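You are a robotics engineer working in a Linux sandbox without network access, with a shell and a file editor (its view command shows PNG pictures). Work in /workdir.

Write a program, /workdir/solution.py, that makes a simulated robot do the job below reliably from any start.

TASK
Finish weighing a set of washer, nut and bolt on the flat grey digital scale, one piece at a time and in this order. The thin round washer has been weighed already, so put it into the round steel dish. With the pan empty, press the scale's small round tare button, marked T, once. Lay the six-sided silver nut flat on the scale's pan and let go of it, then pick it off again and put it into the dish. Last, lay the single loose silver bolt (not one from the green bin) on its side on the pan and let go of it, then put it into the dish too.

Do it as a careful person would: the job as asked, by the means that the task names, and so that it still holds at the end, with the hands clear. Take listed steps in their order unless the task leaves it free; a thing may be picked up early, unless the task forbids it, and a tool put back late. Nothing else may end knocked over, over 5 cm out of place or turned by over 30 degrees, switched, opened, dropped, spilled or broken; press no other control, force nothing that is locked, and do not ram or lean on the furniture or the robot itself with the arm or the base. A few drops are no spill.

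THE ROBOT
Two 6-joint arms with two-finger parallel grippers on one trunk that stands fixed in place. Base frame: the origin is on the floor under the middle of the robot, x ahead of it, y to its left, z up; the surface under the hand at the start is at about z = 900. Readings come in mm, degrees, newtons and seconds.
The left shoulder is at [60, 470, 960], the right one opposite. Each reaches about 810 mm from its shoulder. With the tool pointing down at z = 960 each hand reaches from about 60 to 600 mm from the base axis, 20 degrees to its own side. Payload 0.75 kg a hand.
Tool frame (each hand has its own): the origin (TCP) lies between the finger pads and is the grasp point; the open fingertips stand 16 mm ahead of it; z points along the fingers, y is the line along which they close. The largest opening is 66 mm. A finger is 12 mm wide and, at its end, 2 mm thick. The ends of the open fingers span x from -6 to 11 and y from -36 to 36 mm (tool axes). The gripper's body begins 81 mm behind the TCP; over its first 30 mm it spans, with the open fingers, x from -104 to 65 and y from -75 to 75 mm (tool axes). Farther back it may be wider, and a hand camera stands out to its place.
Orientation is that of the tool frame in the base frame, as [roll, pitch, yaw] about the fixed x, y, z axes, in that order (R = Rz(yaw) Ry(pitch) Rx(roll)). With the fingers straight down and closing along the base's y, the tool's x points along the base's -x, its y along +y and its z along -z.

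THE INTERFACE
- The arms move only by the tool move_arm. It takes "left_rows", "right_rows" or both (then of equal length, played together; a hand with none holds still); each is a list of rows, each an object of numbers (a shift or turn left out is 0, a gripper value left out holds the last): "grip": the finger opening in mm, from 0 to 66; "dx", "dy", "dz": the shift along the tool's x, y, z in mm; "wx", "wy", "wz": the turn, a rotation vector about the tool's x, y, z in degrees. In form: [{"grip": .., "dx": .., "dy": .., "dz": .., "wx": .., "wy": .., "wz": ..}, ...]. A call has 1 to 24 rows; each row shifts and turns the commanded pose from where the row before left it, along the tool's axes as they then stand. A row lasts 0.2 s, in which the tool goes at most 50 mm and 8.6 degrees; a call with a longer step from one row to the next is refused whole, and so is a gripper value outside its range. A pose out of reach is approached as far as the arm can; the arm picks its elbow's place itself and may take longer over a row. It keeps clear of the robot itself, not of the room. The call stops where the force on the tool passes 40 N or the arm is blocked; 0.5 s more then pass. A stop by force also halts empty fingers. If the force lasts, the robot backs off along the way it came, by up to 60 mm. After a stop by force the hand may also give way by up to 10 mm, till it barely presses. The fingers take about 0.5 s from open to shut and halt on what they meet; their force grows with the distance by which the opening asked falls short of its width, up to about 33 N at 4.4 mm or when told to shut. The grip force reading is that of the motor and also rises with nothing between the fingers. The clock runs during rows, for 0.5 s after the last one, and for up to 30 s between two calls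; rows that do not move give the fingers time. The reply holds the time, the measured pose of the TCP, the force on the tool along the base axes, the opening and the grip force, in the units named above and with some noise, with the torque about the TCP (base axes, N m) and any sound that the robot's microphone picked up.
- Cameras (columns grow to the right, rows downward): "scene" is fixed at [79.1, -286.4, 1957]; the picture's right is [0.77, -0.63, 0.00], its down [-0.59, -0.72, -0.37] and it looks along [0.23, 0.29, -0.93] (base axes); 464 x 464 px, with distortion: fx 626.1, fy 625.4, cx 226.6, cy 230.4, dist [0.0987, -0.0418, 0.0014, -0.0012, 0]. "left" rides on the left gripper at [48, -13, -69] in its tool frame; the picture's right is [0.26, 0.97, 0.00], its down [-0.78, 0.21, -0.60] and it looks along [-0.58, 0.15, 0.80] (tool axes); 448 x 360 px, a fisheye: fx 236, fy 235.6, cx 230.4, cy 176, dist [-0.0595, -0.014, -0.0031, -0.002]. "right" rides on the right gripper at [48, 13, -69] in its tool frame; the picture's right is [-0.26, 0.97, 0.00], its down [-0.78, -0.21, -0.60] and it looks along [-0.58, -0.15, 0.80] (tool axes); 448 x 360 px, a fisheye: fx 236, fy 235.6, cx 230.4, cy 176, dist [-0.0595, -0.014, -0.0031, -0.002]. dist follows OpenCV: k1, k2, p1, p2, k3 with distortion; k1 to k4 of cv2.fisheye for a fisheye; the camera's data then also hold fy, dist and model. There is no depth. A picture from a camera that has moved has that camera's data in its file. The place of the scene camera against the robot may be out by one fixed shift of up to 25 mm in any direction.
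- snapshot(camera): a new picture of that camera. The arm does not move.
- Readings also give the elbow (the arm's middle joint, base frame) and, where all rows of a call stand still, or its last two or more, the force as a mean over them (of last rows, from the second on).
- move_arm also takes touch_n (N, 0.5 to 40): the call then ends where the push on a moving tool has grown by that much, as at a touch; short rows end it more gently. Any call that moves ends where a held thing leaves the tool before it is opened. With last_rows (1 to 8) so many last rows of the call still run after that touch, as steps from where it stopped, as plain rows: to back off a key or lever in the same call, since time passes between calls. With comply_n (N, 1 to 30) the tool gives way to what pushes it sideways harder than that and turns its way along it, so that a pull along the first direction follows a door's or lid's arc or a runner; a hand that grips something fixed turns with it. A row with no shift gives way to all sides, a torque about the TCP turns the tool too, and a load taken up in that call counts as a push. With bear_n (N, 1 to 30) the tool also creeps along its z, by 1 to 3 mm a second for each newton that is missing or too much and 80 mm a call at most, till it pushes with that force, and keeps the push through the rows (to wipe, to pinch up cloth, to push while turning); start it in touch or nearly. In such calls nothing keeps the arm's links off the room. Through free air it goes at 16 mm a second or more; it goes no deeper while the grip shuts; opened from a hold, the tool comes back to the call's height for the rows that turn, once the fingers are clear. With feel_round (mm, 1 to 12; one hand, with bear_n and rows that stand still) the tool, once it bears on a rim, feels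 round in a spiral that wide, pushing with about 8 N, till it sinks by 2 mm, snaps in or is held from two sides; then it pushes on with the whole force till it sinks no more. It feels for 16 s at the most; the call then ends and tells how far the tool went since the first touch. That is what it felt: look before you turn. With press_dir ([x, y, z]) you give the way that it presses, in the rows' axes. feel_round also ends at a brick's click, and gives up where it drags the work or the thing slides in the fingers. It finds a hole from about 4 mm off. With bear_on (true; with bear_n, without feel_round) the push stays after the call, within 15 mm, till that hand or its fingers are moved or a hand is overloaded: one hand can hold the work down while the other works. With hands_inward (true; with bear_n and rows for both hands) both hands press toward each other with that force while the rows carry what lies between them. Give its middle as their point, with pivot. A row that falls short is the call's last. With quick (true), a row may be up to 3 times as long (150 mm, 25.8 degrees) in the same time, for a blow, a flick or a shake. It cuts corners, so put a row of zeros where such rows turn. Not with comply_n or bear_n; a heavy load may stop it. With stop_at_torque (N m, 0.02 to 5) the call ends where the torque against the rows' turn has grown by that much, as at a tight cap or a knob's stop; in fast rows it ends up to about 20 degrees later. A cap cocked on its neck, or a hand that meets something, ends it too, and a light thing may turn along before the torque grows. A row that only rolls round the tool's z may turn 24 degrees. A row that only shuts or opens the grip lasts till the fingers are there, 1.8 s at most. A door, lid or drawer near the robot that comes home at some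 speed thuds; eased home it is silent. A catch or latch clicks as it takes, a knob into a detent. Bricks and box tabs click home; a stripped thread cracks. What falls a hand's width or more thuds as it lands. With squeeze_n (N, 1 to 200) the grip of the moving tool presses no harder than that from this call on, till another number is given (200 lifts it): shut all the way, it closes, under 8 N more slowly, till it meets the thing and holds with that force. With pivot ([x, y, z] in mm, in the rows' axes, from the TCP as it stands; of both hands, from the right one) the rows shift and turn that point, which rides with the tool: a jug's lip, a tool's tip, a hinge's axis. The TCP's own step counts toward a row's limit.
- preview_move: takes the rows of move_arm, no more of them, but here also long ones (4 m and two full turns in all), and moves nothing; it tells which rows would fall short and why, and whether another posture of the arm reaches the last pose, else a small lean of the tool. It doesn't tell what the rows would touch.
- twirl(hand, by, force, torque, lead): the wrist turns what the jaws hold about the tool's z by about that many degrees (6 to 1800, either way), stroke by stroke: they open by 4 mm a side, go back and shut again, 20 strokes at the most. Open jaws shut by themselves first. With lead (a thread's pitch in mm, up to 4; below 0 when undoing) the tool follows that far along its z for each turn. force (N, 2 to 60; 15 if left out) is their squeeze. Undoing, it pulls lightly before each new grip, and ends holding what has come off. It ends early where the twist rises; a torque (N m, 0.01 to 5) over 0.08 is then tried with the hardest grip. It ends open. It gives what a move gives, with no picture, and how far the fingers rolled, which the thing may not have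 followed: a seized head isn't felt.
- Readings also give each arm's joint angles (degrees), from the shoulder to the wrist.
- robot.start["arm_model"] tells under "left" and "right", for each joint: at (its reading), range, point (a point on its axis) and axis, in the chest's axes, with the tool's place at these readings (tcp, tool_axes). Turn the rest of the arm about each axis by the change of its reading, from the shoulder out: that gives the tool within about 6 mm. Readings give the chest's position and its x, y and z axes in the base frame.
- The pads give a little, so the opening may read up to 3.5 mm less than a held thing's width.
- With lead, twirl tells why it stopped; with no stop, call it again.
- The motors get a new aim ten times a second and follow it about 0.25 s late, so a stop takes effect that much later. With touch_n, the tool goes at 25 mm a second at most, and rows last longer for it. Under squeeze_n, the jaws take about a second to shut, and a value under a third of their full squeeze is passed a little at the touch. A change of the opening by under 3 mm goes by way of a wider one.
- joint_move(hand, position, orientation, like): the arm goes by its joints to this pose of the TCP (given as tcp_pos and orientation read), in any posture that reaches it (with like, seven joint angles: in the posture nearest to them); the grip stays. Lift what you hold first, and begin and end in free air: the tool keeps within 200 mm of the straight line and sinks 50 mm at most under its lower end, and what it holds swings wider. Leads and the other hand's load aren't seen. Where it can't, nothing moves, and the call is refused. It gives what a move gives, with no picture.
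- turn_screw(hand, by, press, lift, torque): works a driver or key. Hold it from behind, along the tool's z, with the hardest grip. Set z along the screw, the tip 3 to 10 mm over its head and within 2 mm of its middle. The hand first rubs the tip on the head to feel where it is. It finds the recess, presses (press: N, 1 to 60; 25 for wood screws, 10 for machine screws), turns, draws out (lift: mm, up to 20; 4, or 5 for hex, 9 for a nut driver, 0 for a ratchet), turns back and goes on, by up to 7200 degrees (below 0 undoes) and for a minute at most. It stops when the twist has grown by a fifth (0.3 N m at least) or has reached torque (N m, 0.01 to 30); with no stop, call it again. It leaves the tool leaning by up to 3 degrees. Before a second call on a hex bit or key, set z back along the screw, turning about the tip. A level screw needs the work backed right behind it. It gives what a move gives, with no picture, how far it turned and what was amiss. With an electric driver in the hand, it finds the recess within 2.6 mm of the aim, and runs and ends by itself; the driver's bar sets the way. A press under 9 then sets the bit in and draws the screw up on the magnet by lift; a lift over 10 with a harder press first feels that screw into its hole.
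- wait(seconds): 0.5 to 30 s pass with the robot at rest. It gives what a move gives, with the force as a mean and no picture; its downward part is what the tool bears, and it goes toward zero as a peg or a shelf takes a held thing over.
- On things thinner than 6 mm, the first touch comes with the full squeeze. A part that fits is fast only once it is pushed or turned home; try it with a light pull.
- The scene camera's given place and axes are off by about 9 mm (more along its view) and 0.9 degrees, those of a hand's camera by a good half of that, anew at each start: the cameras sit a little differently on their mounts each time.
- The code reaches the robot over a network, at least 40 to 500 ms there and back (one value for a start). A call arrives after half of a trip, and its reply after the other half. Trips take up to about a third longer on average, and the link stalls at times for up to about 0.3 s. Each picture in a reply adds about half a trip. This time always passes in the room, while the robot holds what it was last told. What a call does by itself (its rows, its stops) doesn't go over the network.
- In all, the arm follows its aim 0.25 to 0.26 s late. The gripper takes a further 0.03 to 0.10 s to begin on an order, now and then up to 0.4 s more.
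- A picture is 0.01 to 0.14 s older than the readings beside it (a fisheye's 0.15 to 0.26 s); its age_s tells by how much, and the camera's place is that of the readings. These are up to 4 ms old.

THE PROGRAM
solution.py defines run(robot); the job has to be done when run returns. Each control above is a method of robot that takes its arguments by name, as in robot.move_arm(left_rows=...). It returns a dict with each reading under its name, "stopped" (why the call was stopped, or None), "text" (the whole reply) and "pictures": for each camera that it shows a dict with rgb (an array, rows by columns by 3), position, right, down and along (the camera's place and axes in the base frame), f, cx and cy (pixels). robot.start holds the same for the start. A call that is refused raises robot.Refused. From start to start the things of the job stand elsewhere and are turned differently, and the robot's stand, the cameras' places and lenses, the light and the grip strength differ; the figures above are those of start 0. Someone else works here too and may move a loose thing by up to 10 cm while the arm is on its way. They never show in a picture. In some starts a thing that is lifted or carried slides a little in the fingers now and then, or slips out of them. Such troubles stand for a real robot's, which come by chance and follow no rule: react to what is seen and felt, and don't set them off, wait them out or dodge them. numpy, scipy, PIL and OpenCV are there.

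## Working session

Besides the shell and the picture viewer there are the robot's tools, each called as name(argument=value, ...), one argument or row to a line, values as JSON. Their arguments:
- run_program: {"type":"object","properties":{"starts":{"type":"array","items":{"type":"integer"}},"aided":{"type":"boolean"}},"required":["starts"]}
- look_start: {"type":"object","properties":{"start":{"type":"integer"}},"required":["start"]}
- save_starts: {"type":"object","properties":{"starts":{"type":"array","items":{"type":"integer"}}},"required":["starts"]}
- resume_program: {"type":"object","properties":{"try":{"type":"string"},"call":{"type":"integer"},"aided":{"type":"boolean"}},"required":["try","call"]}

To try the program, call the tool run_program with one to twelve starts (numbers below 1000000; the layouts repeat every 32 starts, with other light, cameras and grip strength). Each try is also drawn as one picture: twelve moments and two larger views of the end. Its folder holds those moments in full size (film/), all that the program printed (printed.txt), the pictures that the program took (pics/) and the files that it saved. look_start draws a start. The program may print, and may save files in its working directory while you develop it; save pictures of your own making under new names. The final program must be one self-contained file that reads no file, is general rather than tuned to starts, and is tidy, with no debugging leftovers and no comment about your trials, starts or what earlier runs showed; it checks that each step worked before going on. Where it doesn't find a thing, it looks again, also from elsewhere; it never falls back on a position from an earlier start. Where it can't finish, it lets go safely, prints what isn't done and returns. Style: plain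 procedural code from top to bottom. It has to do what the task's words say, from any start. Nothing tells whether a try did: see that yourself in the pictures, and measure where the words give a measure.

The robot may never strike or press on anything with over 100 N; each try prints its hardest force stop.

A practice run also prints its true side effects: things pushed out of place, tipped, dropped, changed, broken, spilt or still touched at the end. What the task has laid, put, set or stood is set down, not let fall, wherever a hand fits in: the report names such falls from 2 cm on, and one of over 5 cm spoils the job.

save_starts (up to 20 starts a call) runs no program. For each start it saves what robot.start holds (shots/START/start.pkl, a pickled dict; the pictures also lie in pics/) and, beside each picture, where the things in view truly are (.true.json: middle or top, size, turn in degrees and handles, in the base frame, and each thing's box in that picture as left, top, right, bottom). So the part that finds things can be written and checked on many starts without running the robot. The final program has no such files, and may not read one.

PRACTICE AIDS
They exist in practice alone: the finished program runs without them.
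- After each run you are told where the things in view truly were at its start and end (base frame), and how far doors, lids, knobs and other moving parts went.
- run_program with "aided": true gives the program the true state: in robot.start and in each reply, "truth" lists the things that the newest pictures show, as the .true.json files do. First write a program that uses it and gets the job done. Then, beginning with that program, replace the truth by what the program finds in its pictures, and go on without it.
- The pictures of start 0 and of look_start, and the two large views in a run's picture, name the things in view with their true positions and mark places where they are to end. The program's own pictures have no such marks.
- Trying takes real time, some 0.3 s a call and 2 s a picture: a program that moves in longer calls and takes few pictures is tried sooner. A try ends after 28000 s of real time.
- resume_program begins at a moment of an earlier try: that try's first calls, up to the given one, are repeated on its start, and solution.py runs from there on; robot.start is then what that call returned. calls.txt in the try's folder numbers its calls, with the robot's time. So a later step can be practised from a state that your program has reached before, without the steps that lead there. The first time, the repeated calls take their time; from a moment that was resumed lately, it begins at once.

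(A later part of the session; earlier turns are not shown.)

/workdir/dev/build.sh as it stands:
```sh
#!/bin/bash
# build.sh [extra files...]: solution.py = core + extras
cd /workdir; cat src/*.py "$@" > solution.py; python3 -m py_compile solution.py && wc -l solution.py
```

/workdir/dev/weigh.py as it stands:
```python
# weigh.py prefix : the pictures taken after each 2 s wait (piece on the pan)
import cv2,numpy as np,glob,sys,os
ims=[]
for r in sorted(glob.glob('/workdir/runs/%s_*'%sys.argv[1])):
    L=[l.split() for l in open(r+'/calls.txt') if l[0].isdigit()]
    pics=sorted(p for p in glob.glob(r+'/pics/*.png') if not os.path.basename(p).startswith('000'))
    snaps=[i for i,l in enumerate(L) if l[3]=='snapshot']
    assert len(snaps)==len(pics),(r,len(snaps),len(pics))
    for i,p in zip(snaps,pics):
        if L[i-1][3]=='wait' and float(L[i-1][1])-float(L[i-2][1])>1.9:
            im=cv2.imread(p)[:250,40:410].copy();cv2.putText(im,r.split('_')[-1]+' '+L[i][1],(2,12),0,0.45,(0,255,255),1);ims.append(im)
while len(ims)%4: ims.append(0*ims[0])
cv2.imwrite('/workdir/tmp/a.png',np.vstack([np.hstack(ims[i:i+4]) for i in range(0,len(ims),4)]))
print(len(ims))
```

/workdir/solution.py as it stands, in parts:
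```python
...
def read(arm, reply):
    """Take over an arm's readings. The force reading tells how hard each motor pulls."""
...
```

```bash
cd /workdir && cat src/00_head.py && cat src/10_kin.py
```

```text
"""Finish weighing a washer, a nut and a bolt on a digital scale.

The scene camera maps the bench. Each hand camera is calibrated against its own
fingertips, and each arm against the outline of the scale. Every piece is then
homed in on with the hand camera, and every step is checked before the next.

Units are mm, degrees and newtons. The world frame is the base frame as the
scene camera shows it. A stance of a hand is [x, y, z, heading, lean]: the place
of the fingertips, and the way and the angle by which the fingers lean outward.
"""
import cv2
import numpy as np
from scipy.ndimage import correlate1d, map_coordinates, maximum_filter1d
from scipy.optimize import least_squares
from scipy.signal import fftconvolve
from scipy.spatial.transform import Rotation

UP = np.array([0.0, 0.0, 1.0])
HANDS = ("left", "right")
BENCH_Z = 900.0
WORK_MIDDLE = np.array([450.0, 0.0])

# Shapes. The scale's own y axis points from its pan to its display.
SCALE_Z = BENCH_Z + 18.0
SCALE_HALF = np.array([85.0, 110.0])
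DISPLAY_AT, DISPLAY_HALF = np.array([0.0, 85.8, 0.0]), np.array([30.5, 12.5])
BUTTON_AT, BUTTON_RADIUS = np.array([-55.0, 86.0, 3.0]), 8.6
PAN_AT, PAN_HALF = np.array([0.0, -18.0, 0.0]), np.array([73.0, 70.0])
RIM_RADIUS, RIM_Z = 58.8, BENCH_Z + 29.5
FLOOR_RADIUS, FLOOR_Z = 43.2, BENCH_Z + 4.0
CARRY_Z, CRUISE_Z = RIM_Z + 12.0, BENCH_Z + 75.0
HIGH, LOW = 55.0, 14.0
LEANS = np.arange(5.0, 46.0, 5.0)
GENTLE = 10

# Per piece: the turn after which a grasp repeats, the lean and the change of lean that it bears,
# a wide and a tight opening to straddle it, the squeeze, the openings that show it is held,
# its height, and its footprint as discs [along its axis, radius].
PIECES = {
    "washer": dict(period=0, lean=22, tilt=12, straddle=(40, 31), squeeze=24, held=(18.5, 25.5), height=3.0,
                   discs=[[0, 12]]),
    "nut": dict(period=60, lean=32, tilt=5, straddle=(34, 23), squeeze=30, held=(12.5, 20.0), height=8.0,
                discs=[[0, 9]]),
    "bolt": dict(period=180, lean=36, tilt=6, straddle=(28, 17), squeeze=30, held=(6.0, 11.5), height=17.0,
                 discs=[[24, 10], [12, 5], [0, 5], [-12, 5], [-24, 5]]),
}

# Joints: give in degrees per N m, sag in degrees per metre of overhang, and friction
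# in N m when turning forward and back. The shoulder's grows with each mm of reach.
GIVE = np.array([0.36, 0.36, 0.21, 0.5, 0.65, 0.0])
SAG = np.array([0.0, 3.2, 7.6, 0.0, 0.0, 0.0])
FRICTION = np.array([[-0.35, -0.66, -1.3, -0.1, -0.35, 0.0], [0.35, 1.05, 1.8, 0.1, 0.35, 0.0]])
FRICTION_PER_REACH = np.array([-0.0024, 0.0048])
JOINT_ERROR = np.array([1.5, 1.0, 1.2, 3.0, 2.5, 3.5, 25.0, 25.0, 12.0])
WRIST_TO_TOOL = np.array([[0.0, 0.0, 1.0], [0.0, 1.0, 0.0], [-1.0, 0.0, 0.0]])

# The gripper as balls [x, y, z, radius] in tool axes; a finger's y is from its pad.
FINGER_BALLS = np.array([[3, 0, 11, 4], [3, 1, 0, 8], [3, 3, -14, 12], [4, 7, -32, 18], [4, 14, -55, 24]], float)
BODY_BALLS = np.array([[0, -52, -102, 32], [0, 0, -102, 34], [0, 52, -102, 32], [50, 0, -78, 22],
                       [-45, 0, -112, 24], [-84, 0, -112, 32], [-100, 0, -135, 34],
                       [0, 0, -150, 42], [0, 0, -200, 48]], float)


class Trouble(Exception):
    """A step that could not be done."""


class Slip(Trouble):
    """A held piece has left the fingers."""


# ---------------------------------------------------------------- geometry

def turn(axis, degrees):
    """Rotation matrices about the x, y or z axis."""
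    a = np.radians(np.asarray(degrees, float))
    i, j = (axis + 1) % 3, (axis + 2) % 3
    R = np.zeros(a.shape + (3, 3))
    R[..., axis, axis] = 1
    R[..., i, i] = R[..., j, j] = np.cos(a)
    R[..., j, i], R[..., i, j] = np.sin(a), -np.sin(a)
    return R


def spin(degrees):
    """Rotation matrix of a rotation vector."""
    return Rotation.from_rotvec(degrees, degrees=True).as_matrix()


def wrap(degrees, period=360.0):
    return (degrees + period / 2) % period - period / 2


def way(degrees):
    """Level unit vectors with these headings."""
    return turn(2, degrees)[..., 0]


def apart(a, b):
    """Level distance."""
    return np.linalg.norm((np.asarray(a)[..., :2] - np.asarray(b)[..., :2]), axis=-1)


def grid(*axes):
    return np.stack(np.meshgrid(*axes, indexing="ij"), -1).reshape(-1, len(axes)).astype(float)


def on_scale(scale, points):
    """World places of points given in the scale's own axes."""
    return points @ turn(2, scale[2]).T + [scale[0], scale[1], SCALE_Z]


def beyond_scale(scale, points, middle=(0.0, 0.0), half=SCALE_HALF):
    """Level distance outside the scale, or a rectangle on it; below 0 inside."""
    own = (points[..., :2] - scale[:2]) @ turn(2, scale[2])[:2, :2]
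    over = np.abs(own - middle[:2]) - half
    return np.linalg.norm(np.maximum(over, 0), axis=-1) + np.minimum(over.max(-1), 0)


def ground(cell, points):
    """Height of what a thing at these places lies on."""
    z = np.where(beyond_scale(cell["scale"], points) < 0, SCALE_Z, BENCH_Z)
    return np.where(apart(points, cell["dish"]) < RIM_RADIUS - 6, FLOOR_Z, z)


# ---------------------------------------------------------------- kinematics

def forward(arm, q):
    """Tool pose for joint angles: waist, shoulder, elbow and the three of the wrist."""
    upper = turn(2, q[..., 0]) @ turn(1, q[..., 1])
    fore = upper @ turn(1, q[..., 2])
    R = fore @ turn(0, q[..., 3]) @ turn(1, q[..., 4]) @ turn(0, q[..., 5]) @ WRIST_TO_TOOL
    a, b, c = arm["links"]
    return arm["shoulder"] + a * upper[..., 0] + b * fore[..., 0] + c * R[..., 2], R


def inverse(arm, p, R):
    """Joint angles for a tool pose; out of reach, the elbow comes out straight."""
    a, b, c = arm["links"]
    w = p - c * R[..., 2] - arm["shoulder"]
    d = np.linalg.norm(w, axis=-1)
    elbow = np.arccos(np.clip((d * d - a * a - b * b) / (2 * a * b), -1, 1))
    rise = np.arcsin(w[..., 2] / d) + np.arctan2(b * np.sin(elbow), a + b * np.cos(elbow))
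    q0, q1, q2 = np.degrees([np.arctan2(w[..., 1], w[..., 0]), -rise, elbow])
    W = np.swapaxes(turn(2, q0) @ turn(1, q1 + q2), -1, -2) @ R @ WRIST_TO_TOOL.T
    wrist = np.degrees([np.arctan2(W[..., 1, 0], -W[..., 2, 0]), np.arccos(np.clip(W[..., 0, 0], -1, 1)),
                        np.arctan2(W[..., 0, 1], W[..., 0, 2])])
    return np.stack([q0, q1, q2, *wrist], -1)


def true_pose(arm, q, error=None):
    """Where the tool really is when the motors read q."""
    error = arm["error"] if error is None else error
    p, R = forward(arm, q + error[:6])
    return p + error[6:], R


def tip_offset(stance):
    """From the TCP to the point under the middle of what the pads grip, level with the lowest fingertip corner."""
    heading, lean = stance[..., 3], stance[..., 4]
    R = turn(2, heading) @ turn(1, 180 - lean)
    ahead = 4.8 * np.clip(1 - lean / 38, 0.1, 1) - 2.5
    return R @ [8.1, 0.0, 16.0] + way(heading) * ahead[..., None], R


def stance_pose(stance):
    """The tool's place and axes in a stance."""
    offset, R = tip_offset(stance)
    return stance[..., :3] - offset, R


def stance_joints(arm, stance):
    """What the motors read when the hand really is in a stance."""
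    p, R = stance_pose(stance)
    return inverse(arm, p - arm["error"][6:], R) - arm["error"][:6]


def eased(arm, stances, bend):
    """The stances, drawn toward the shoulder as far as it takes to keep the elbow bent by that much."""
    a, b, c = arm["links"]
    p, R = stance_pose(stances)
    wrist = p - arm["error"][6:] - c * R[..., 2] - arm["shoulder"]
    farthest = np.sqrt(a * a + b * b + 2 * a * b * np.cos(np.radians(bend)) - wrist[..., 2:] ** 2)
    drawn = np.array(stances, float)
    drawn[..., :2] -= wrist[..., :2] * np.maximum(1 - farthest / apart(wrist, 0 * UP)[..., None], 0)
    return drawn


def stance_now(arm):
    """The stance that the hand really is in."""
    p, R = true_pose(arm, arm["q"])
    heading = np.degrees(np.arctan2(-R[0, 1], R[1, 1]))
    stance = np.r_[p, heading, np.degrees(np.arctan2(R[:, 2] @ way(heading), -R[2, 2]))]
    stance[:3] += tip_offset(stance)[0]
    return stance


def under_hand(cell, arm):
    """The pose [x, y, z, yaw] of a piece that lies straight under the grasp."""
    here = stance_now(arm)
    return np.r_[here[:2], ground(cell, here), here[3]]


def outward(arm, points):
    """Heading from the shoulder to these places."""
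    d = points[..., :2] - arm["shoulder"][:2]
    return np.degrees(np.arctan2(d[..., 1], d[..., 0]))


def joint_levers(arm, q):
    """Each joint's axis, and the wrist's and the fingertips' motion per radian in metres."""
    upper = turn(2, q[0]) @ turn(1, q[1])
    fore = upper @ turn(1, q[2])
    R = forward(arm, q)[1]
    a, b, c = arm["links"]
    elbow = a * upper[:, 0]
    wrist = elbow + b * fore[:, 0]
    axes = np.array([UP, upper[:, 1], upper[:, 1], fore[:, 0], (fore @ turn(0, q[3]))[:, 1], R[:, 2]])
    pivots = np.array([0 * UP, 0 * UP, elbow, wrist, wrist, wrist])
    return axes, np.cross(axes, wrist - pivots) / 1000, np.cross(axes, wrist + (c + 16) * R[:, 2] - pivots) / 1000


def read(arm, reply):
    """Take over an arm's readings. The force reading tells how hard each motor pulls."""
    hand = arm["hand"]
    R = Rotation.from_euler("xyz", reply[hand + "_orientation"], degrees=True).as_matrix()
    arm["q"] = inverse(arm, np.array(reply[hand + "_tcp_pos"], float), R)
    arm["opening"], arm["elbow"] = reply[hand + "_opening"], reply[hand + "_elbow"]
    axes, at_wrist, _ = joint_levers(arm, arm["q"])
    force = reply.get(hand + "_mean force", reply[hand + "_ft_force"])
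    arm["torque"] = np.r_[at_wrist[:3] @ force, axes[3:] @ reply[hand + "_moment"]]


def make_arm(start, hand):
    """An arm's geometry, camera mount and state; its errors are learnt later."""
    model = start["arm_model"][hand]
    points = np.array(list(model["point"]) + [model["tcp"]]) + start["chest position"]
    arm = dict(hand=hand, shoulder=points[1], links=np.linalg.norm(np.diff(points[[1, 3, 5, 7]], axis=0), axis=1),
               error=np.zeros(9), sightings=[], holds=None, parked=False)
    read(arm, start)
    p, R = forward(arm, arm["q"])
    place, axes = camera_pose(start["pictures"][hand])
    arm["mount"] = R.T @ (place - p), R.T @ axes
    return arm


# ---------------------------------------------------------------- motion

def holding(arm, name):
    """Whether the opening shows this piece between the fingers."""
    low, high = PIECES[name]["held"]
    return low < arm["opening"] < high


def play(cell, arm, rows, **options):
    """Play rows, ending with still ones that settle the arm and average the force."""
    rows = rows + [{"dx": 0.0}] * 2
    for first in range(0, len(rows), 24):
        reply = cell["robot"].move_arm(**{arm["hand"] + "_rows": rows[first:first + 24]}, **options)
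        cell["clicks"] += "click" in str(reply.get("heard"))
        read(arm, cell["robot"].wait(seconds=1.0) if reply["stopped"] else reply)
        if arm["holds"] and not holding(arm, arm["holds"]):
            name, arm["holds"] = arm["holds"], None
            cell["pieces"][name] = under_hand(cell, arm)
            raise Slip("the %s slipped from the fingers" % name)
        if reply["stopped"]:
            raise Trouble("the %s hand was stopped (%s)" % (arm["hand"], reply["stopped"]))


def follow(cell, arm, stances, press=0.0, grip=None):
    """Go through the stances, a row each, pushing down by `press` at the last.

    The joints are soft and stick, so each is aimed beyond its goal by what its
    friction, the arm's weight and the push will take.
    """
    q, torque = arm["q"], arm["torque"]
    aims = [q - GIVE * torque]
    for goal in stance_joints(arm, eased(arm, stances, 24.0)):
        friction = FRICTION.copy()
        friction[:, 1] += FRICTION_PER_REACH * apart(forward(arm, goal)[0], arm["shoulder"])
        moved = np.abs(goal - q) > 0.06
        torque = np.where(moved, np.where(goal > q, friction[0], friction[1]), np.clip(torque, *friction))
        q = np.where(moved, goal, q)
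        aims.append(q - GIVE * torque)
    if press:
        torque[1] = friction[0, 1]
        push = joint_levers(arm, q)[2][:, 2] * press
        aims += [q - GIVE * (torque + share * push) for share in (0.0, 0.5, 1.0)]
    p, R = forward(arm, np.array([aim + SAG * joint_levers(arm, aim)[1][:, 2] for aim in aims]))
    rows = []
    for i in range(len(aims) - 1):
        twist = Rotation.from_matrix(R[i].T @ R[i + 1]).as_rotvec(degrees=True)
        count = int(max(np.linalg.norm(p[i + 1] - p[i]) / 49, np.linalg.norm(twist) / 8.4)) + 1
        for k in range(count):
            shift = (p[i + 1] - p[i]) @ R[i] @ spin(twist * k / count)
            rows.append(dict(zip(("dx", "dy", "dz", "wx", "wy", "wz"), (np.r_[shift, twist] / count).tolist())))
    if grip is not None:
        rows[0]["grip"] = float(grip)
    arm["parked"] = False
    play(cell, arm, rows)


def between(arm, a, b, shares):
    """Stances on the line from a to b, turning the way that spares the wrist."""
    ends = np.array([a, b], float)
    ends[:, 3] = wrap(ends[:, 3] - outward(arm, ends))
    path = ends[0] + np.asarray(shares)[:, None] * (ends[1] - ends[0])
    path[:, 3] += outward(arm, path)
    return path


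def line(arm, a, b, pace):
    """Rows' stances from a to b, `pace` mm a row at most, starting and ending gently."""
    samples = between(arm, a, b, np.linspace(0, 1, 9))
    swing = np.abs(wrap(np.diff(samples[:, 3:], axis=0))).sum(0)
    count = int(1.6 * max(np.linalg.norm(b[:3] - a[:3]) / pace, np.linalg.norm(swing) / 7.0)) + 1
    t = np.arange(1, count + 1) / count
    return between(arm, a, b, t - 0.6 * np.sin(2 * np.pi * t) / (2 * np.pi))


def glide(cell, arm, *stops, pace=30.0, **options):
    """Move along straight lines through the stops."""
    stops = [stance_now(arm), *stops]
    follow(cell, arm, np.vstack([line(arm, a, b, pace) for a, b in zip(stops, stops[1:])]), **options)
    if np.linalg.norm(stance_now(arm)[:3] - stops[-1][:3]) > 45:
        raise Trouble("the %s hand fell short of its goal" % arm["hand"])


def settle(cell, arm, stance, within=1.5):
    """Correct the stance until the readings agree with it."""
    for _ in range(3):
        if np.linalg.norm(stance_now(arm)[:3] - stance[:3]) < within:
            break
        glide(cell, arm, stance, pace=8.0)


def raised(stance, by):
    return stance + by * np.eye(5)[2]


def lifted(stance):
    """The stance at the height at which pieces are carried."""
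    return np.where(np.arange(5) == 2, CARRY_Z, stance)


def backed(stance, by):
    """The stance `by` higher, and drawn back so that the hand camera keeps the place in view."""
    back = np.array(stance, float)
    back[..., :3] += by * (UP - 0.6 * np.tan(np.radians(stance[..., 4:])) * way(stance[..., 3]))
    return back
```

```bash
cd /workdir && dev/build.sh dev/wrap.py && python -c "import ast;ast.parse(open('solution.py').read());print('ok')" && wc -l solution.py && ls runs | tail -5
```

```text
1578 solution.py
ok
1578 solution.py
030_start5092
030_start5105
030_start5118
030_start5131
030_start5144
```

run_program(
  starts=[5053,5079,6002,6011,6020,6029],
)

```text
start 5053: the program ran to its end; ended at 263 s after 129 calls; force stops 0; side effects: none; picture: runs/031_start5053/film.png
truly, at the start (base frame, mm): washer middle [438.0, -160.0, 919.0], turned 61.0 degrees; steel parts dish middle [310.0, -121.0, 915.0], turned 174.0 degrees; digital scale tare button middle [425.0, -14.0, 919.0], slid to -0.0 (shut 0.0, open 2.0); nut middle [318.0, -254.0, 904.0], turned 28.0 degrees; digital scale pan top [480.0, -118.0, 918.0], turned -180.0 degrees; bolt middle [303.0, 92.0, 909.0], turned 54.0 degrees; beige nutrunner bit middle [531.0, -269.0, 1003.0], turned to 0.0 degrees (shut 0.0, open 360.0); digital scale middle [480.0, -100.0, 909.0], turned -180.0 degrees; work bench fixture clamp middle [637.0, -97.0, 1013.0], turned to 31.0 degrees (shut 0.0, open 95.0); latch plate middle [571.0, -400.0, 906.0], turned 0.0 degrees
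truly, at the end (base frame, mm): washer middle [298.0, -147.0, 905.0], turned 75.0 degrees; steel parts dish middle [310.0, -121.0, 915.0], turned 174.0 degrees; digital scale tare button middle [425.0, -14.0, 919.0], slid to -0.0 (shut 0.0, open 2.0); nut middle [320.0, -140.0, 908.0], turned 60.0 degrees; digital scale pan top [480.0, -118.0, 918.0], turned -180.0 degrees; bolt middle [289.0, -117.0, 912.0], turned 63.0 degrees; latch plate middle [576.0, -550.0, 906.0], turned 0.0 degrees; latch plate left screw middle [590.0, -530.0, 915.0], turned to 0.0 degrees (shut 0.0, open 1080.0); latch plate right screw middle [590.0, -570.0, 915.0], turned to 0.0 degrees (shut 0.0, open 1080.0); latch plate middle [571.0, -400.0, 906.0], turned 0.0 degrees; link arm middle [617.0, -670.0, 907.0], turned 0.0 degrees; beige nutrunner bit middle [531.0, -269.0, 1003.0], turned to 0.0 degrees (shut 0.0, open 360.0); black link arm bush middle [660.0, -670.0, 920.0], slid to 0.0 (shut 0.0, open 10.0); link arm middle [617.0, -725.0, 907.0], turned 0.0 degrees; latch plate middle [696.0, -555.0, 906.0], turned 0.0 degrees; blue link arm bush middle [660.0, -725.0, 920.0], slid to 0.0 (shut 0.0, open 10.0)
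truly, parts that move: digital scale tare button slides from 0 (shut) to 2 (open) mm: -0 at the start, -0 to 2 on the way, -0 at the end; beige nutrunner bit turns from 0 (shut) to 360 (open) degrees: 0 at the start, 0 to 0 on the way, 0 at the end; work bench fixture clamp turns from 0 (shut) to 95 (open) degrees: 31 at the start, 31 to 31 on the way, 31 at the end; tester on key slides from 0 (shut) to 2 (open) mm: -0 at the start, -0 to -0 on the way, -0 at the end; tester zero key slides from 0 (shut) to 2 (open) mm: -0 at the start, -0 to -0 on the way, -0 at the end; work bench fixture swing stop turns from -90 (shut) to 0 (open) degrees: -90 at the start, -90 to -90 on the way, -90 at the end; latch plate left screw turns from 0 (shut) to 1080 (open) degrees: 0 at the start, 0 to 0 on the way, 0 at the end; latch plate left washer slides from 0 (shut) to 4 (open) mm: 0 at the start, 0 to 0 on the way, 0 at the end
 187.6 SLIP pick_up bolt the bolt slipped from the fingers
Done: the washer, the nut and the bolt lie in the dish.

start 5079: the program ran to its end; ended at 275 s after 124 calls; force stops 0; side effects: none; picture: runs/031_start5079/film.png
truly, at the start (base frame, mm): washer middle [541.0, -102.0, 919.0], turned 0.0 degrees; steel parts dish middle [359.0, -89.0, 915.0], turned 105.0 degrees; digital scale tare button middle [475.0, 36.0, 919.0], slid to -0.0 (shut 0.0, open 2.0); nut middle [432.0, -186.0, 904.0], turned -9.0 degrees; digital scale pan top [530.0, -68.0, 918.0], turned -180.0 degrees; bolt middle [486.0, 174.0, 909.0], turned 72.0 degrees; beige nutrunner bit middle [581.0, -219.0, 1003.0], turned to 0.0 degrees (shut 0.0, open 360.0); digital scale middle [530.0, -50.0, 909.0], turned -180.0 degrees; latch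 plate left screw middle [635.0, -330.0, 915.0], turned to 0.0 degrees (shut 0.0, open 1080.0); latch plate middle [621.0, -350.0, 906.0], turned 0.0 degrees; work bench fixture clamp middle [687.0, -47.0, 1013.0], turned to 31.0 degrees (shut 0.0, open 95.0)
truly, at the end (base frame, mm): washer middle [376.0, -71.0, 905.0], turned 15.0 degrees; steel parts dish middle [359.0, -89.0, 915.0], turned 105.0 degrees; digital scale tare button middle [475.0, 36.0, 919.0], slid to -0.0 (shut 0.0, open 2.0); nut middle [377.0, -97.0, 908.0], turned 0.0 degrees; digital scale pan top [530.0, -68.0, 918.0], turned 180.0 degrees; bolt middle [354.0, -89.0, 913.0], turned 103.0 degrees; latch plate middle [626.0, -500.0, 906.0], turned 0.0 degrees; link arm middle [667.0, -620.0, 907.0], turned 0.0 degrees; link arm middle [667.0, -675.0, 907.0], turned 0.0 degrees; latch plate middle [621.0, -350.0, 906.0], turned 0.0 degrees; black link arm bush middle [710.0, -620.0, 920.0], slid to 0.0 (shut 0.0, open 10.0); latch plate left screw middle [635.0, -330.0, 915.0], turned to 0.0 degrees (shut 0.0, open 1080.0); link arm middle [667.0, -730.0, 907.0], turned 0.0 degrees; blue link arm bush middle [710.0, -675.0, 920.0], slid to 0.0 (shut 0.0, open 10.0); rubber stamp middle [610.0, -840.0, 939.0], turned 0.0 degrees; beige nutrunner bit middle [581.0, -219.0, 1003.0], turned to 0.0 degrees (shut 0.0, open 360.0)
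truly, parts that move: digital scale tare button slides from 0 (shut) to 2 (open) mm: -0 at the start, -0 to 2 on the way, -0 at the end; beige nutrunner bit turns from 0 (shut) to 360 (open) degrees: 0 at the start, 0 to 0 on the way, 0 at the end; latch plate left screw turns from 0 (shut) to 1080 (open) degrees: 0 at the start, 0 to 0 on the way, 0 at the end; work bench fixture clamp turns from 0 (shut) to 95 (open) degrees: 31 at the start, 31 to 31 on the way, 31 at the end; work bench fixture swing stop turns from -90 (shut) to 0 (open) degrees: -90 at the start, -90 to -90 on the way, -90 at the end; latch plate left screw turns from 0 (shut) to 1080 (open) degrees: 0 at the start, 0 to 0 on the way, 0 at the end; latch plate right screw turns from 0 (shut) to 1080 (open) degrees: 0 at the start, 0 to 0 on the way, 0 at the end; latch plate right washer slides from 0 (shut) to 4 (open) mm: 0 at the start, 0 to 0 on the way, 0 at the end
Done: the washer, the nut and the bolt lie in the dish.

start 6002: the program ran to its end; ended at 325 s after 134 calls; force stops 0; side effects: none; picture: runs/031_start6002/film.png
truly, at the start (base frame, mm): washer middle [484.0, -36.0, 919.0], turned 90.0 degrees; steel parts dish middle [310.0, 32.0, 915.0], turned -5.0 degrees; digital scale tare button middle [425.0, 86.0, 919.0], slid to -0.0 (shut 0.0, open 2.0); nut middle [288.0, -220.0, 904.0], turned -67.0 degrees; digital scale pan top [480.0, -18.0, 918.0], turned 180.0 degrees; bolt middle [361.0, 182.0, 909.0], turned 167.0 degrees; beige nutrunner bit middle [531.0, -169.0, 1003.0], turned to 0.0 degrees (shut 0.0, open 360.0); digital scale middle [480.0, 0.0, 909.0], turned 180.0 degrees; work bench fixture clamp middle [637.0, 3.0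, 1013.0], turned to 31.0 degrees (shut 0.0, open 95.0); latch plate middle [571.0, -300.0, 906.0], turned 0.0 degrees
truly, at the end (base frame, mm): washer middle [316.0, 56.0, 905.0], turned 120.0 degrees; steel parts dish middle [310.0, 32.0, 915.0], turned -5.0 degrees; digital scale tare button middle [425.0, 86.0, 919.0], slid to -0.0 (shut 0.0, open 2.0); nut middle [326.0, 33.0, 908.0], turned -45.0 degrees; digital scale pan top [480.0, -18.0, 918.0], turned -180.0 degrees; bolt middle [300.0, 28.0, 911.0], turned 116.0 degrees; latch plate middle [576.0, -450.0, 906.0], turned 0.0 degrees; link arm middle [617.0, -570.0, 907.0], turned 0.0 degrees; link arm middle [617.0, -625.0, 907.0], turned 0.0 degrees; rubber stamp middle [560.0, -790.0, 939.0], turned 0.0 degrees; link arm middle [617.0, -680.0, 907.0], turned 0.0 degrees; black link arm bush middle [660.0, -570.0, 920.0], slid to 0.0 (shut 0.0, open 10.0); blue link arm bush middle [660.0, -625.0, 920.0], slid to 0.0 (shut 0.0, open 10.0); silver link arm bush middle [660.0, -680.0, 920.0], slid to 0.0 (shut 0.0, open 10.0); latch plate right screw middle [585.0, -320.0, 915.0], turned to 0.0 degrees (shut 0.0, open 1080.0); latch plate middle [571.0, -300.0, 906.0], turned 0.0 degrees
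truly, parts that move: digital scale tare button slides from 0 (shut) to 2 (open) mm: -0 at the start, -0 to 2 on the way, -0 at the end; beige nutrunner bit turns from 0 (shut) to 360 (open) degrees: 0 at the start, 0 to 0 on the way, 0 at the end; work bench fixture clamp turns from 0 (shut) to 95 (open) degrees: 31 at the start, 31 to 31 on the way, 31 at the end; tester on key slides from 0 (shut) to 2 (open) mm: -0 at the start, -0 to -0 on the way, -0 at the end; tester zero key slides from 0 (shut) to 2 (open) mm: -0 at the start, -0 to -0 on the way, -0 at the end; silver link arm bush slides from 0 (shut) to 10 (open) mm: 0 at the start, 0 to 0 on the way, 0 at the end; work bench fixture swing stop turns from -90 (shut) to 0 (open) degrees: -90 at the start, -90 to -90 on the way, -90 at the end; latch plate left screw turns from 0 (shut) to 1080 (open) degrees: 0 at the start, 0 to 0 on the way, 0 at the end
 232.3 STOPPED 93 stopped in row 11 (left hand): the held thing left the tool; the commanded pose is now the measured one
 234.2 SLIP approach_pan the bolt slipped from the fingers
 241.2 find bolt #98 in move_piece bolt pan d 55.6 [[0.03], [0.68, 0.33]]
Done: the washer, the nut and the bolt lie in the dish.

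start 6011: the program ran to its end; ended at 270 s after 122 calls; force stops 0; side effects: none; picture: runs/031_start6011/film.png
truly, at the start (base frame, mm): washer middle [426.0, -89.0, 919.0], turned 117.0 degrees; steel parts dish middle [308.0, 44.0, 915.0], turned 74.0 degrees; digital scale tare button middle [425.0, 86.0, 919.0], slid to -0.0 (shut 0.0, open 2.0); nut middle [263.0, -158.0, 904.0], turned 156.0 degrees; digital scale pan top [480.0, -18.0, 918.0], turned 180.0 degrees; bolt middle [279.0, 181.0, 909.0], turned -25.0 degrees; beige nutrunner bit middle [531.0, -169.0, 1003.0], turned to 0.0 degrees (shut 0.0, open 360.0); digital scale middle [480.0, 0.0, 909.0], turned 180.0 degrees; work bench fixture clamp middle [637.0, 3.0, 1013.0], turned to 31.0 degrees (shut 0.0, open 95.0); latch plate left screw middle [585.0, -280.0, 915.0], turned to 0.0 degrees (shut 0.0, open 1080.0); latch plate middle [571.0, -300.0, 906.0], turned 0.0 degrees
truly, at the end (base frame, mm): washer middle [296.0, 18.0, 905.0], turned 135.0 degrees; steel parts dish middle [308.0, 44.0, 915.0], turned 74.0 degrees; digital scale tare button middle [425.0, 86.0, 919.0], slid to -0.0 (shut 0.0, open 2.0); nut middle [289.0, 40.0, 908.0], turned -164.0 degrees; digital scale pan top [480.0, -18.0, 918.0], turned 180.0 degrees; bolt middle [313.0, 57.0, 913.0], turned -47.0 degrees; latch plate middle [576.0, -450.0, 906.0], turned 0.0 degrees; link arm middle [617.0, -625.0, 907.0], turned 0.0 degrees; rubber stamp middle [560.0, -790.0, 939.0], turned 0.0 degrees; link arm middle [617.0, -680.0, 907.0], turned 0.0 degrees; blue link arm bush middle [660.0, -625.0, 920.0], slid to 0.0 (shut 0.0, open 10.0); silver link arm bush middle [660.0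, -680.0, 920.0], slid to 0.0 (shut 0.0, open 10.0); microfibre cloth middle [676.0, 461.0, 903.0]; latch plate right screw middle [585.0, -320.0, 915.0], turned to 0.0 degrees (shut 0.0, open 1080.0); latch plate middle [571.0, -300.0, 906.0], turned 0.0 degrees; latch plate left screw middle [585.0, -280.0, 915.0], turned to 0.0 degrees (shut 0.0, open 1080.0)
truly, parts that move: digital scale tare button slides from 0 (shut) to 2 (open) mm: -0 at the start, -0 to 2 on the way, -0 at the end; beige nutrunner bit turns from 0 (shut) to 360 (open) degrees: 0 at the start, 0 to 0 on the way, 0 at the end; work bench fixture clamp turns from 0 (shut) to 95 (open) degrees: 31 at the start, 31 to 31 on the way, 31 at the end; latch plate left screw turns from 0 (shut) to 1080 (open) degrees: 0 at the start, 0 to 0 on the way, 0 at the end; work bench fixture swing stop turns from -90 (shut) to 0 (open) degrees: -90 at the start, -90 to -90 on the way, -90 at the end; latch plate left screw turns from 0 (shut) to 1080 (open) degrees: 0 at the start, 0 to 0 on the way, 0 at the end; latch plate left washer slides from 0 (shut) to 4 (open) mm: 0 at the start, 0 to 0 on the way, 0 at the end; latch plate left screw turns from 0 (shut) to 1080 (open) degrees: 0 at the start, 0 to 0 on the way, 0 at the end
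Done: the washer, the nut and the bolt lie in the dish.

start 6020: the program ran to its end; ended at 256 s after 117 calls; force stops 0; side effects: none; picture: runs/031_start6020/film.png
truly, at the start (base frame, mm): washer middle [455.0, -78.0, 919.0], turned -146.0 degrees; steel parts dish middle [318.0, -52.0, 915.0], turned -2.0 degrees; digital scale tare button middle [425.0, 36.0, 919.0], slid to -0.0 (shut 0.0, open 2.0); nut middle [292.0, -218.0, 904.0], turned -110.0 degrees; digital scale pan top [480.0, -68.0, 918.0], turned 180.0 degrees; bolt middle [336.0, 74.0, 909.0], turned -92.0 degrees; beige nutrunner bit middle [531.0, -219.0, 1003.0], turned to 0.0 degrees (shut 0.0, open 360.0); digital scale middle [480.0, -50.0, 909.0], turned 180.0 degrees; work bench fixture clamp middle [637.0, -47.0, 1013.0], turned to 31.0 degrees (shut 0.0, open 95.0); latch plate left screw middle [585.0, -330.0, 915.0], turned to 0.0 degrees (shut 0.0, open 1080.0); latch plate middle [571.0, -350.0, 906.0], turned 0.0 degrees; latch plate right screw middle [585.0, -370.0, 915.0], turned to 0.0 degrees (shut 0.0, open 1080.0)
truly, at the end (base frame, mm): washer middle [307.0, -76.0, 905.0], turned -135.0 degrees; steel parts dish middle [318.0, -52.0, 915.0], turned -2.0 degrees; digital scale tare button middle [425.0, 36.0, 919.0], slid to -0.0 (shut 0.0, open 2.0); nut middle [300.0, -52.0, 908.0], turned -119.0 degrees; digital scale pan top [480.0, -68.0, 918.0], turned 180.0 degrees; bolt middle [331.0, -52.0, 913.0], turned -91.0 degrees; latch plate middle [576.0, -500.0, 906.0], turned 0.0 degrees; link arm middle [617.0, -620.0, 907.0], turned 0.0 degrees; link arm middle [617.0, -675.0, 907.0], turned 0.0 degrees; latch plate right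 screw middle [585.0, -370.0, 915.0], turned to 0.0 degrees (shut 0.0, open 1080.0); black link arm bush middle [660.0, -620.0, 920.0], slid to 0.0 (shut 0.0, open 10.0); latch plate middle [571.0, -350.0, 906.0], turned 0.0 degrees; link arm middle [617.0, -730.0, 907.0], turned 0.0 degrees; blue link arm bush middle [660.0, -675.0, 920.0], slid to 0.0 (shut 0.0, open 10.0); latch plate left screw middle [585.0, -330.0, 915.0], turned to 0.0 degrees (shut 0.0, open 1080.0); silver link arm bush middle [660.0, -730.0, 920.0], slid to 0.0 (shut 0.0, open 10.0)
truly, parts that move: digital scale tare button slides from 0 (shut) to 2 (open) mm: -0 at the start, -0 to 2 on the way, -0 at the end; beige nutrunner bit turns from 0 (shut) to 360 (open) degrees: 0 at the start, 0 to 0 on the way, 0 at the end; work bench fixture clamp turns from 0 (shut) to 95 (open) degrees: 31 at the start, 31 to 31 on the way, 31 at the end; latch plate left screw turns from 0 (shut) to 1080 (open) degrees: 0 at the start, 0 to 0 on the way, 0 at the end; latch plate right screw turns from 0 (shut) to 1080 (open) degrees: 0 at the start, 0 to 0 on the way, 0 at the end; tester zero key slides from 0 (shut) to 2 (open) mm: -0 at the start, -0 to -0 on the way, -0 at the end; blue link arm bush slides from 0 (shut) to 10 (open) mm: 0 at the start, 0 to 0 on the way, 0 at the end; work bench fixture swing stop turns from -90 (shut) to 0 (open) degrees: -90 at the start, -90 to -90 on the way, -90 at the end
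Done: the washer, the nut and the bolt lie in the dish.

start 6029: the program ran to its end; ended at 291 s after 127 calls; force stops 0; side effects: none; picture: runs/031_start6029/film.png
truly, at the start (base frame, mm): washer middle [515.0, -127.0, 919.0], turned -15.0 degrees; steel parts dish middle [361.0, 5.0, 915.0], turned -12.0 degrees; digital scale tare button middle [475.0, 36.0, 919.0], slid to -0.0 (shut 0.0, open 2.0); nut middle [385.0, -226.0, 904.0], turned 79.0 degrees; digital scale pan top [530.0, -68.0, 918.0], turned 180.0 degrees; bolt middle [355.0, 148.0, 909.0], turned 24.0 degrees; beige nutrunner bit middle [581.0, -219.0, 1003.0], turned to 0.0 degrees (shut 0.0, open 360.0); digital scale middle [530.0, -50.0, 909.0], turned 180.0 degrees; work bench fixture clamp middle [687.0, -47.0, 1013.0], turned to 31.0 degrees (shut 0.0, open 95.0); latch plate left screw middle [635.0, -330.0, 915.0], turned to 0.0 degrees (shut 0.0, open 1080.0); latch plate middle [621.0, -350.0, 906.0], turned 0.0 degrees
truly, at the end (base frame, mm): washer middle [348.0, -19.0, 905.0], turned 14.0 degrees; steel parts dish middle [361.0, 5.0, 915.0], turned -12.0 degrees; digital scale tare button middle [475.0, 36.0, 919.0], slid to -0.0 (shut 0.0, open 2.0); nut middle [345.0, 6.0, 908.0], turned 135.0 degrees; digital scale pan top [530.0, -68.0, 918.0], turned -180.0 degrees; bolt middle [374.0, 11.0, 913.0], turned -61.0 degrees; latch plate middle [626.0, -500.0, 906.0], turned 0.0 degrees; link arm middle [667.0, -620.0, 907.0], turned 0.0 degrees; link arm middle [667.0, -675.0, 907.0], turned 0.0 degrees; rubber stamp middle [610.0, -840.0, 939.0], turned 0.0 degrees; link arm middle [667.0, -730.0, 907.0], turned 0.0 degrees; black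 link arm bush middle [710.0, -620.0, 920.0], slid to 0.0 (shut 0.0, open 10.0); blue link arm bush middle [710.0, -675.0, 920.0], slid to 0.0 (shut 0.0, open 10.0); latch plate middle [621.0, -350.0, 906.0], turned 0.0 degrees; silver link arm bush middle [710.0, -730.0, 920.0], slid to 0.0 (shut 0.0, open 10.0)
truly, parts that move: digital scale tare button slides from 0 (shut) to 2 (open) mm: -0 at the start, -0 to 2 on the way, -0 at the end; beige nutrunner bit turns from 0 (shut) to 360 (open) degrees: 0 at the start, 0 to 0 on the way, 0 at the end; work bench fixture clamp turns from 0 (shut) to 95 (open) degrees: 31 at the start, 31 to 31 on the way, 31 at the end; latch plate left screw turns from 0 (shut) to 1080 (open) degrees: 0 at the start, 0 to 0 on the way, 0 at the end; tester zero key slides from 0 (shut) to 2 (open) mm: -0 at the start, -0 to -0 on the way, -0 at the end; latch plate right screw turns from 0 (shut) to 1080 (open) degrees: 0 at the start, 0 to 0 on the way, 0 at the end; work bench fixture swing stop turns from -90 (shut) to 0 (open) degrees: -90 at the start, -90 to -90 on the way, -90 at the end; latch plate right washer slides from 0 (shut) to 4 (open) mm: 0 at the start, 0 to 0 on the way, 0 at the end
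 199.6 find bolt #86 in home_in bolt NONE [[-0.05], [0.22, 0.16]]
 208.5 find bolt #88 in search bolt NONE [[-0.11], [0.28, 0.28]]
 214.6 find bolt #90 in search bolt d 80.8 [[-0.15], [0.43, 0.37]]
 220.1 search bolt [462.4, 153.0, 900.0, 205.8]
Done: the washer, the nut and the bolt lie in the dish.
```

```bash
cd /workdir && grep -n -i "bolt" runs/031_start5053/notes.txt | head -30; echo; sed -n 84,100p runs/031_start5053/calls.txt | cut -c1-200; echo; grep -n -i "bolt" runs/031_start6002/notes.txt | head -30; cd dev && python weigh.py 031
```

```text
4:   9.0 sight_from_afar bolt [(0.71, [296.0, 84.0, 900.0, 60.0]), (0.25, [275.0, 56.0, 900.0, 60.0])]
50: 171.4 plan_transfer bolt pan right [296.3, 84.2, 900.0, 60.0, 30.0] 28
52: 175.6 find bolt #81 in home_in bolt d 8.5 [[0.58]]
54: 178.2 find bolt #83 in home_in bolt d 0.8 [[0.6]]
55: 187.6 SLIP pick_up bolt the bolt slipped from the fingers
57: 193.3 find bolt #91 in move_piece bolt pan d 16.7 [[0.73]]
58: 193.3 plan_transfer bolt pan right [297.0, 92.3, 900.0, 403.4, 35.0] 28
60: 195.7 find bolt #93 in home_in bolt d 1.2 [[0.64]]
62: 199.5 find bolt #96 in home_in bolt d 0.2 [[0.53]]
63: 209.8 pick_up bolt held 8.7
66: 227.7 find bolt #110 in move_piece bolt pan d 2.0 [[0.62]]
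67: 227.7 move_piece bolt pan done
68: 227.7 plan_transfer bolt dish right [467.5, -136.6, 918.0, 405.0, 15.0] 28
70: 230.7 find bolt #112 in home_in bolt d 2.0 [[0.67]]
72: 233.6 find bolt #114 in home_in bolt d 1.0 [[0.6]]
73: 242.4 pick_up bolt held 8.8
77: 257.0 find dish #127 in move_piece bolt dish d 0.6 [[0.74]]
78: 257.0 find bolt #127 in move_piece bolt dish d 3.1 [[0.56]]
79: 257.0 move_piece bolt dish done

84 181.7 s move_arm
85 184.5 s move_arm
86 185.7 s move_arm
87 187.6 s move_arm
88 189.0 s move_arm
89 190.8 s move_arm
90 193.3 s wait
91 193.4 s snapshot
92 195.7 s move_arm
93 195.7 s snapshot
94 198.3 s move_arm
95 199.5 s move_arm
96 199.5 s snapshot
97 202.8 s move_arm
98 206.4 s move_arm
99 207.6 s move_arm
100 209.8 s move_arm

4:   9.6 sight_from_afar bolt [(0.62, [384.0, 181.0, 900.0, 165.0]), (0.29, [314.0, -214.0, 900.0, 75.0])]
46: 199.2 plan_transfer bolt pan left [383.8, 181.3, 900.0, 345.0, 30.0] 28
48: 212.9 find bolt #85 in home_in bolt d 7.9 [[0.65]]
50: 218.2 find bolt #88 in home_in bolt d 0.4 [[0.62]]
51: 229.3 pick_up bolt held 9.0
53: 234.2 SLIP approach_pan the bolt slipped from the fingers
55: 241.2 find bolt #98 in move_piece bolt pan d 55.6 [[0.03], [0.68, 0.33]]
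56: 241.2 plan_transfer bolt pan left [366.1, 141.0, 900.0, 349.2, 30.0] 28
58: 248.4 find bolt #100 in home_in bolt d 1.0 [[0.64]]
60: 252.1 find bolt #102 in home_in bolt d 1.4 [[0.62]]
61: 263.8 pick_up bolt held 8.5
64: 281.1 find bolt #114 in move_piece bolt pan d 3.8 [[0.62]]
65: 281.1 move_piece bolt pan done
66: 281.1 plan_transfer bolt dish left [479.8, -4.7, 918.0, 316.0, 30.0] 28
68: 284.3 find bolt #116 in home_in bolt d 0.4 [[0.62]]
70: 289.5 find bolt #119 in home_in bolt d 0.5 [[0.5]]
71: 300.0 pick_up bolt held 8.6
75: 317.1 find dish #132 in move_piece bolt dish d 0.4 [[0.88]]
76: 317.1 find bolt #132 in move_piece bolt dish d 0.8 [[0.56]]
77: 317.1 move_piece bolt dish done
16
```

View /workdir/tmp/a.png

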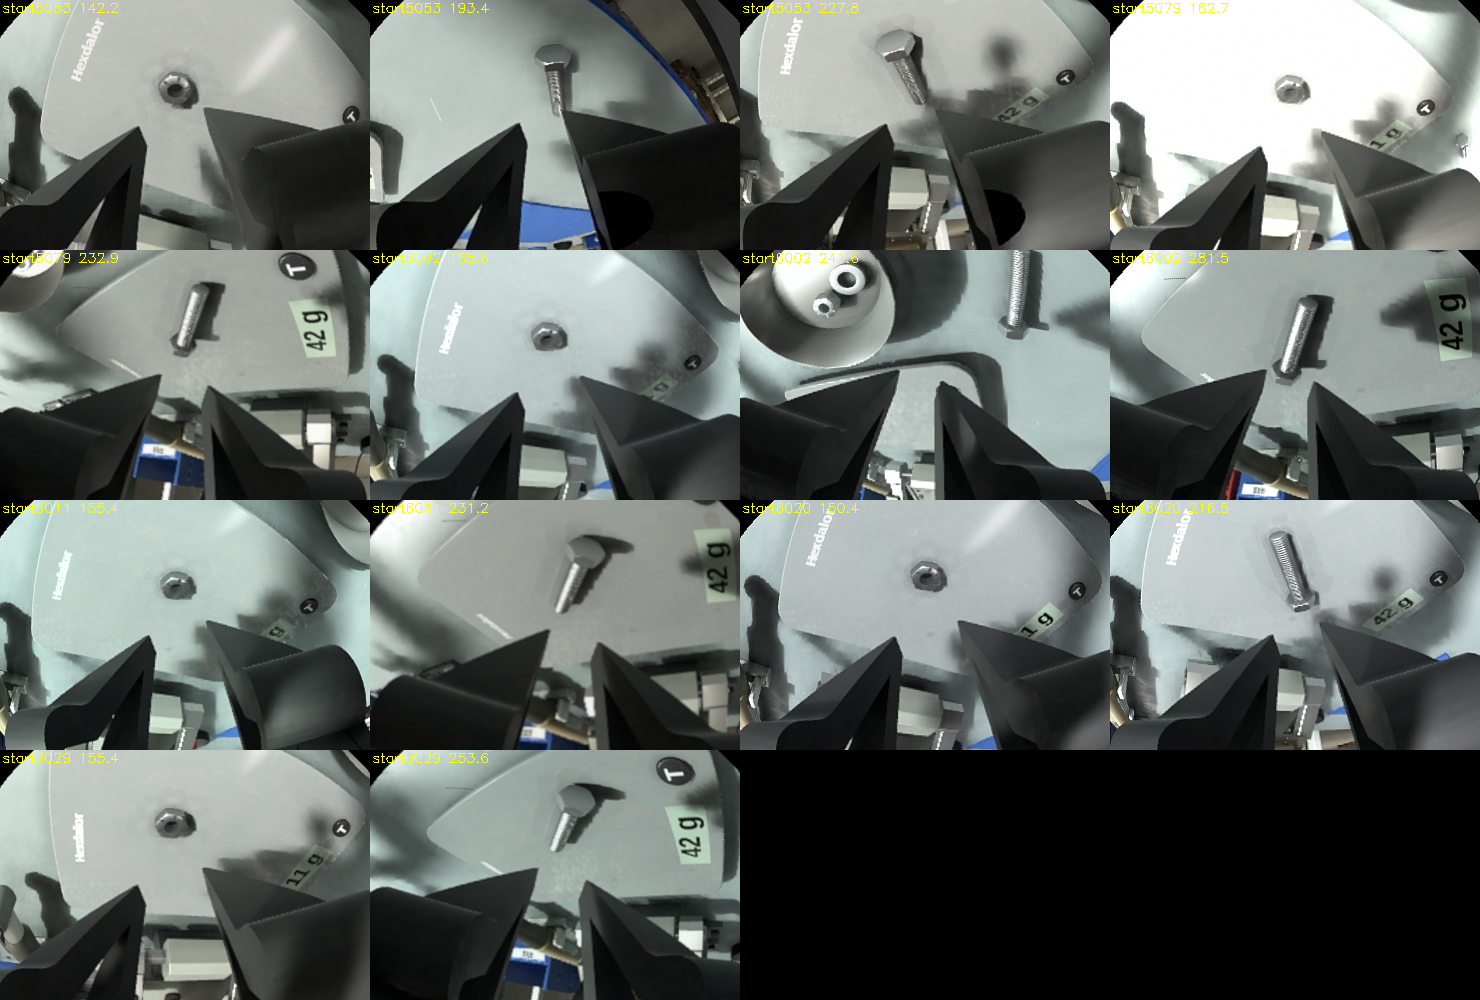

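```bash
cd /workdir && dev/build.sh && wc -l solution.py && md5sum solution.py && cp solution.py tmp/solution_final2.py && rm -rf tmp/src_v5 && cp -r src tmp/src_v5 && awk 'length>120' solution.py | wc -l && grep -n -E "open\(|print\(|truth|pickle|imwrite|imread|sleep|TODO|start [0-9]|trial|debug" solution.py; python - <<'E'
import ast,re
src=open('/workdir/solution.py').read()
t=ast.parse(src)
names=[n.name for n in t.body if isinstance(n,(ast.FunctionDef,ast.ClassDef))]
for n in t.body:
    if isinstance(n,ast.Assign):
        for x in ast.walk(n.targets[0]):
            if isinstance(x,ast.Name): names.append(x.id)
print([n for n in names if len(re.findall(r'\b'+n+r'\b',src))<2])
E
ls runs | sed 's/.*_start//' | sort -n | uniq | tr '\n' ' '
```

```text
1504 solution.py
1504 solution.py
9faff10ddd834c092ecec63888c507f2  solution.py
0
888:            middles, radii = footprint(other, pose)
975:def footprint(name, pose):
983:    middles, radii = footprint(name, poses)
984:    others = [footprint(other, pose) for other, pose in cell["pieces"].items() if other != name]
1021:            middles, sizes = footprint(name, pose)
1041:        middles, radii = footprint(name, poses)
1047:        middles, radii = footprint(name, poses)
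1407:    middles, radii = footprint(name, cell["pieces"][name])
1479:            print("While clearing the hands: %s." % trouble)
1497:            print("Trouble: %s." % trouble)
1501:            print("Done: the washer, the nut and the bolt lie in the dish.")
1503:    print("Not done: %s." % ", ".join("press tare" if name == "tare" else "%s to the %s" % (name, goal)
[]
0 1 2 3 4 5 6 8 9 12 16 17 18 19 20 21 22 23 24 25 26 27 28 29 30 31 32 34 36 37 38 39 51 67 68 70 74 75 77 78 79 83 97 99 101 103 104 105 106 108 115 128 129 130 132 134 135 147 163 164 165 167 168 169 171 172 173 174 175 193 224 226 228 229 231 233 235 237 240 242 244 5001 5014 5027 5040 5053 5066 5079 5092 5105 5118 5131 5144 6002 6011 6020 6029 
```

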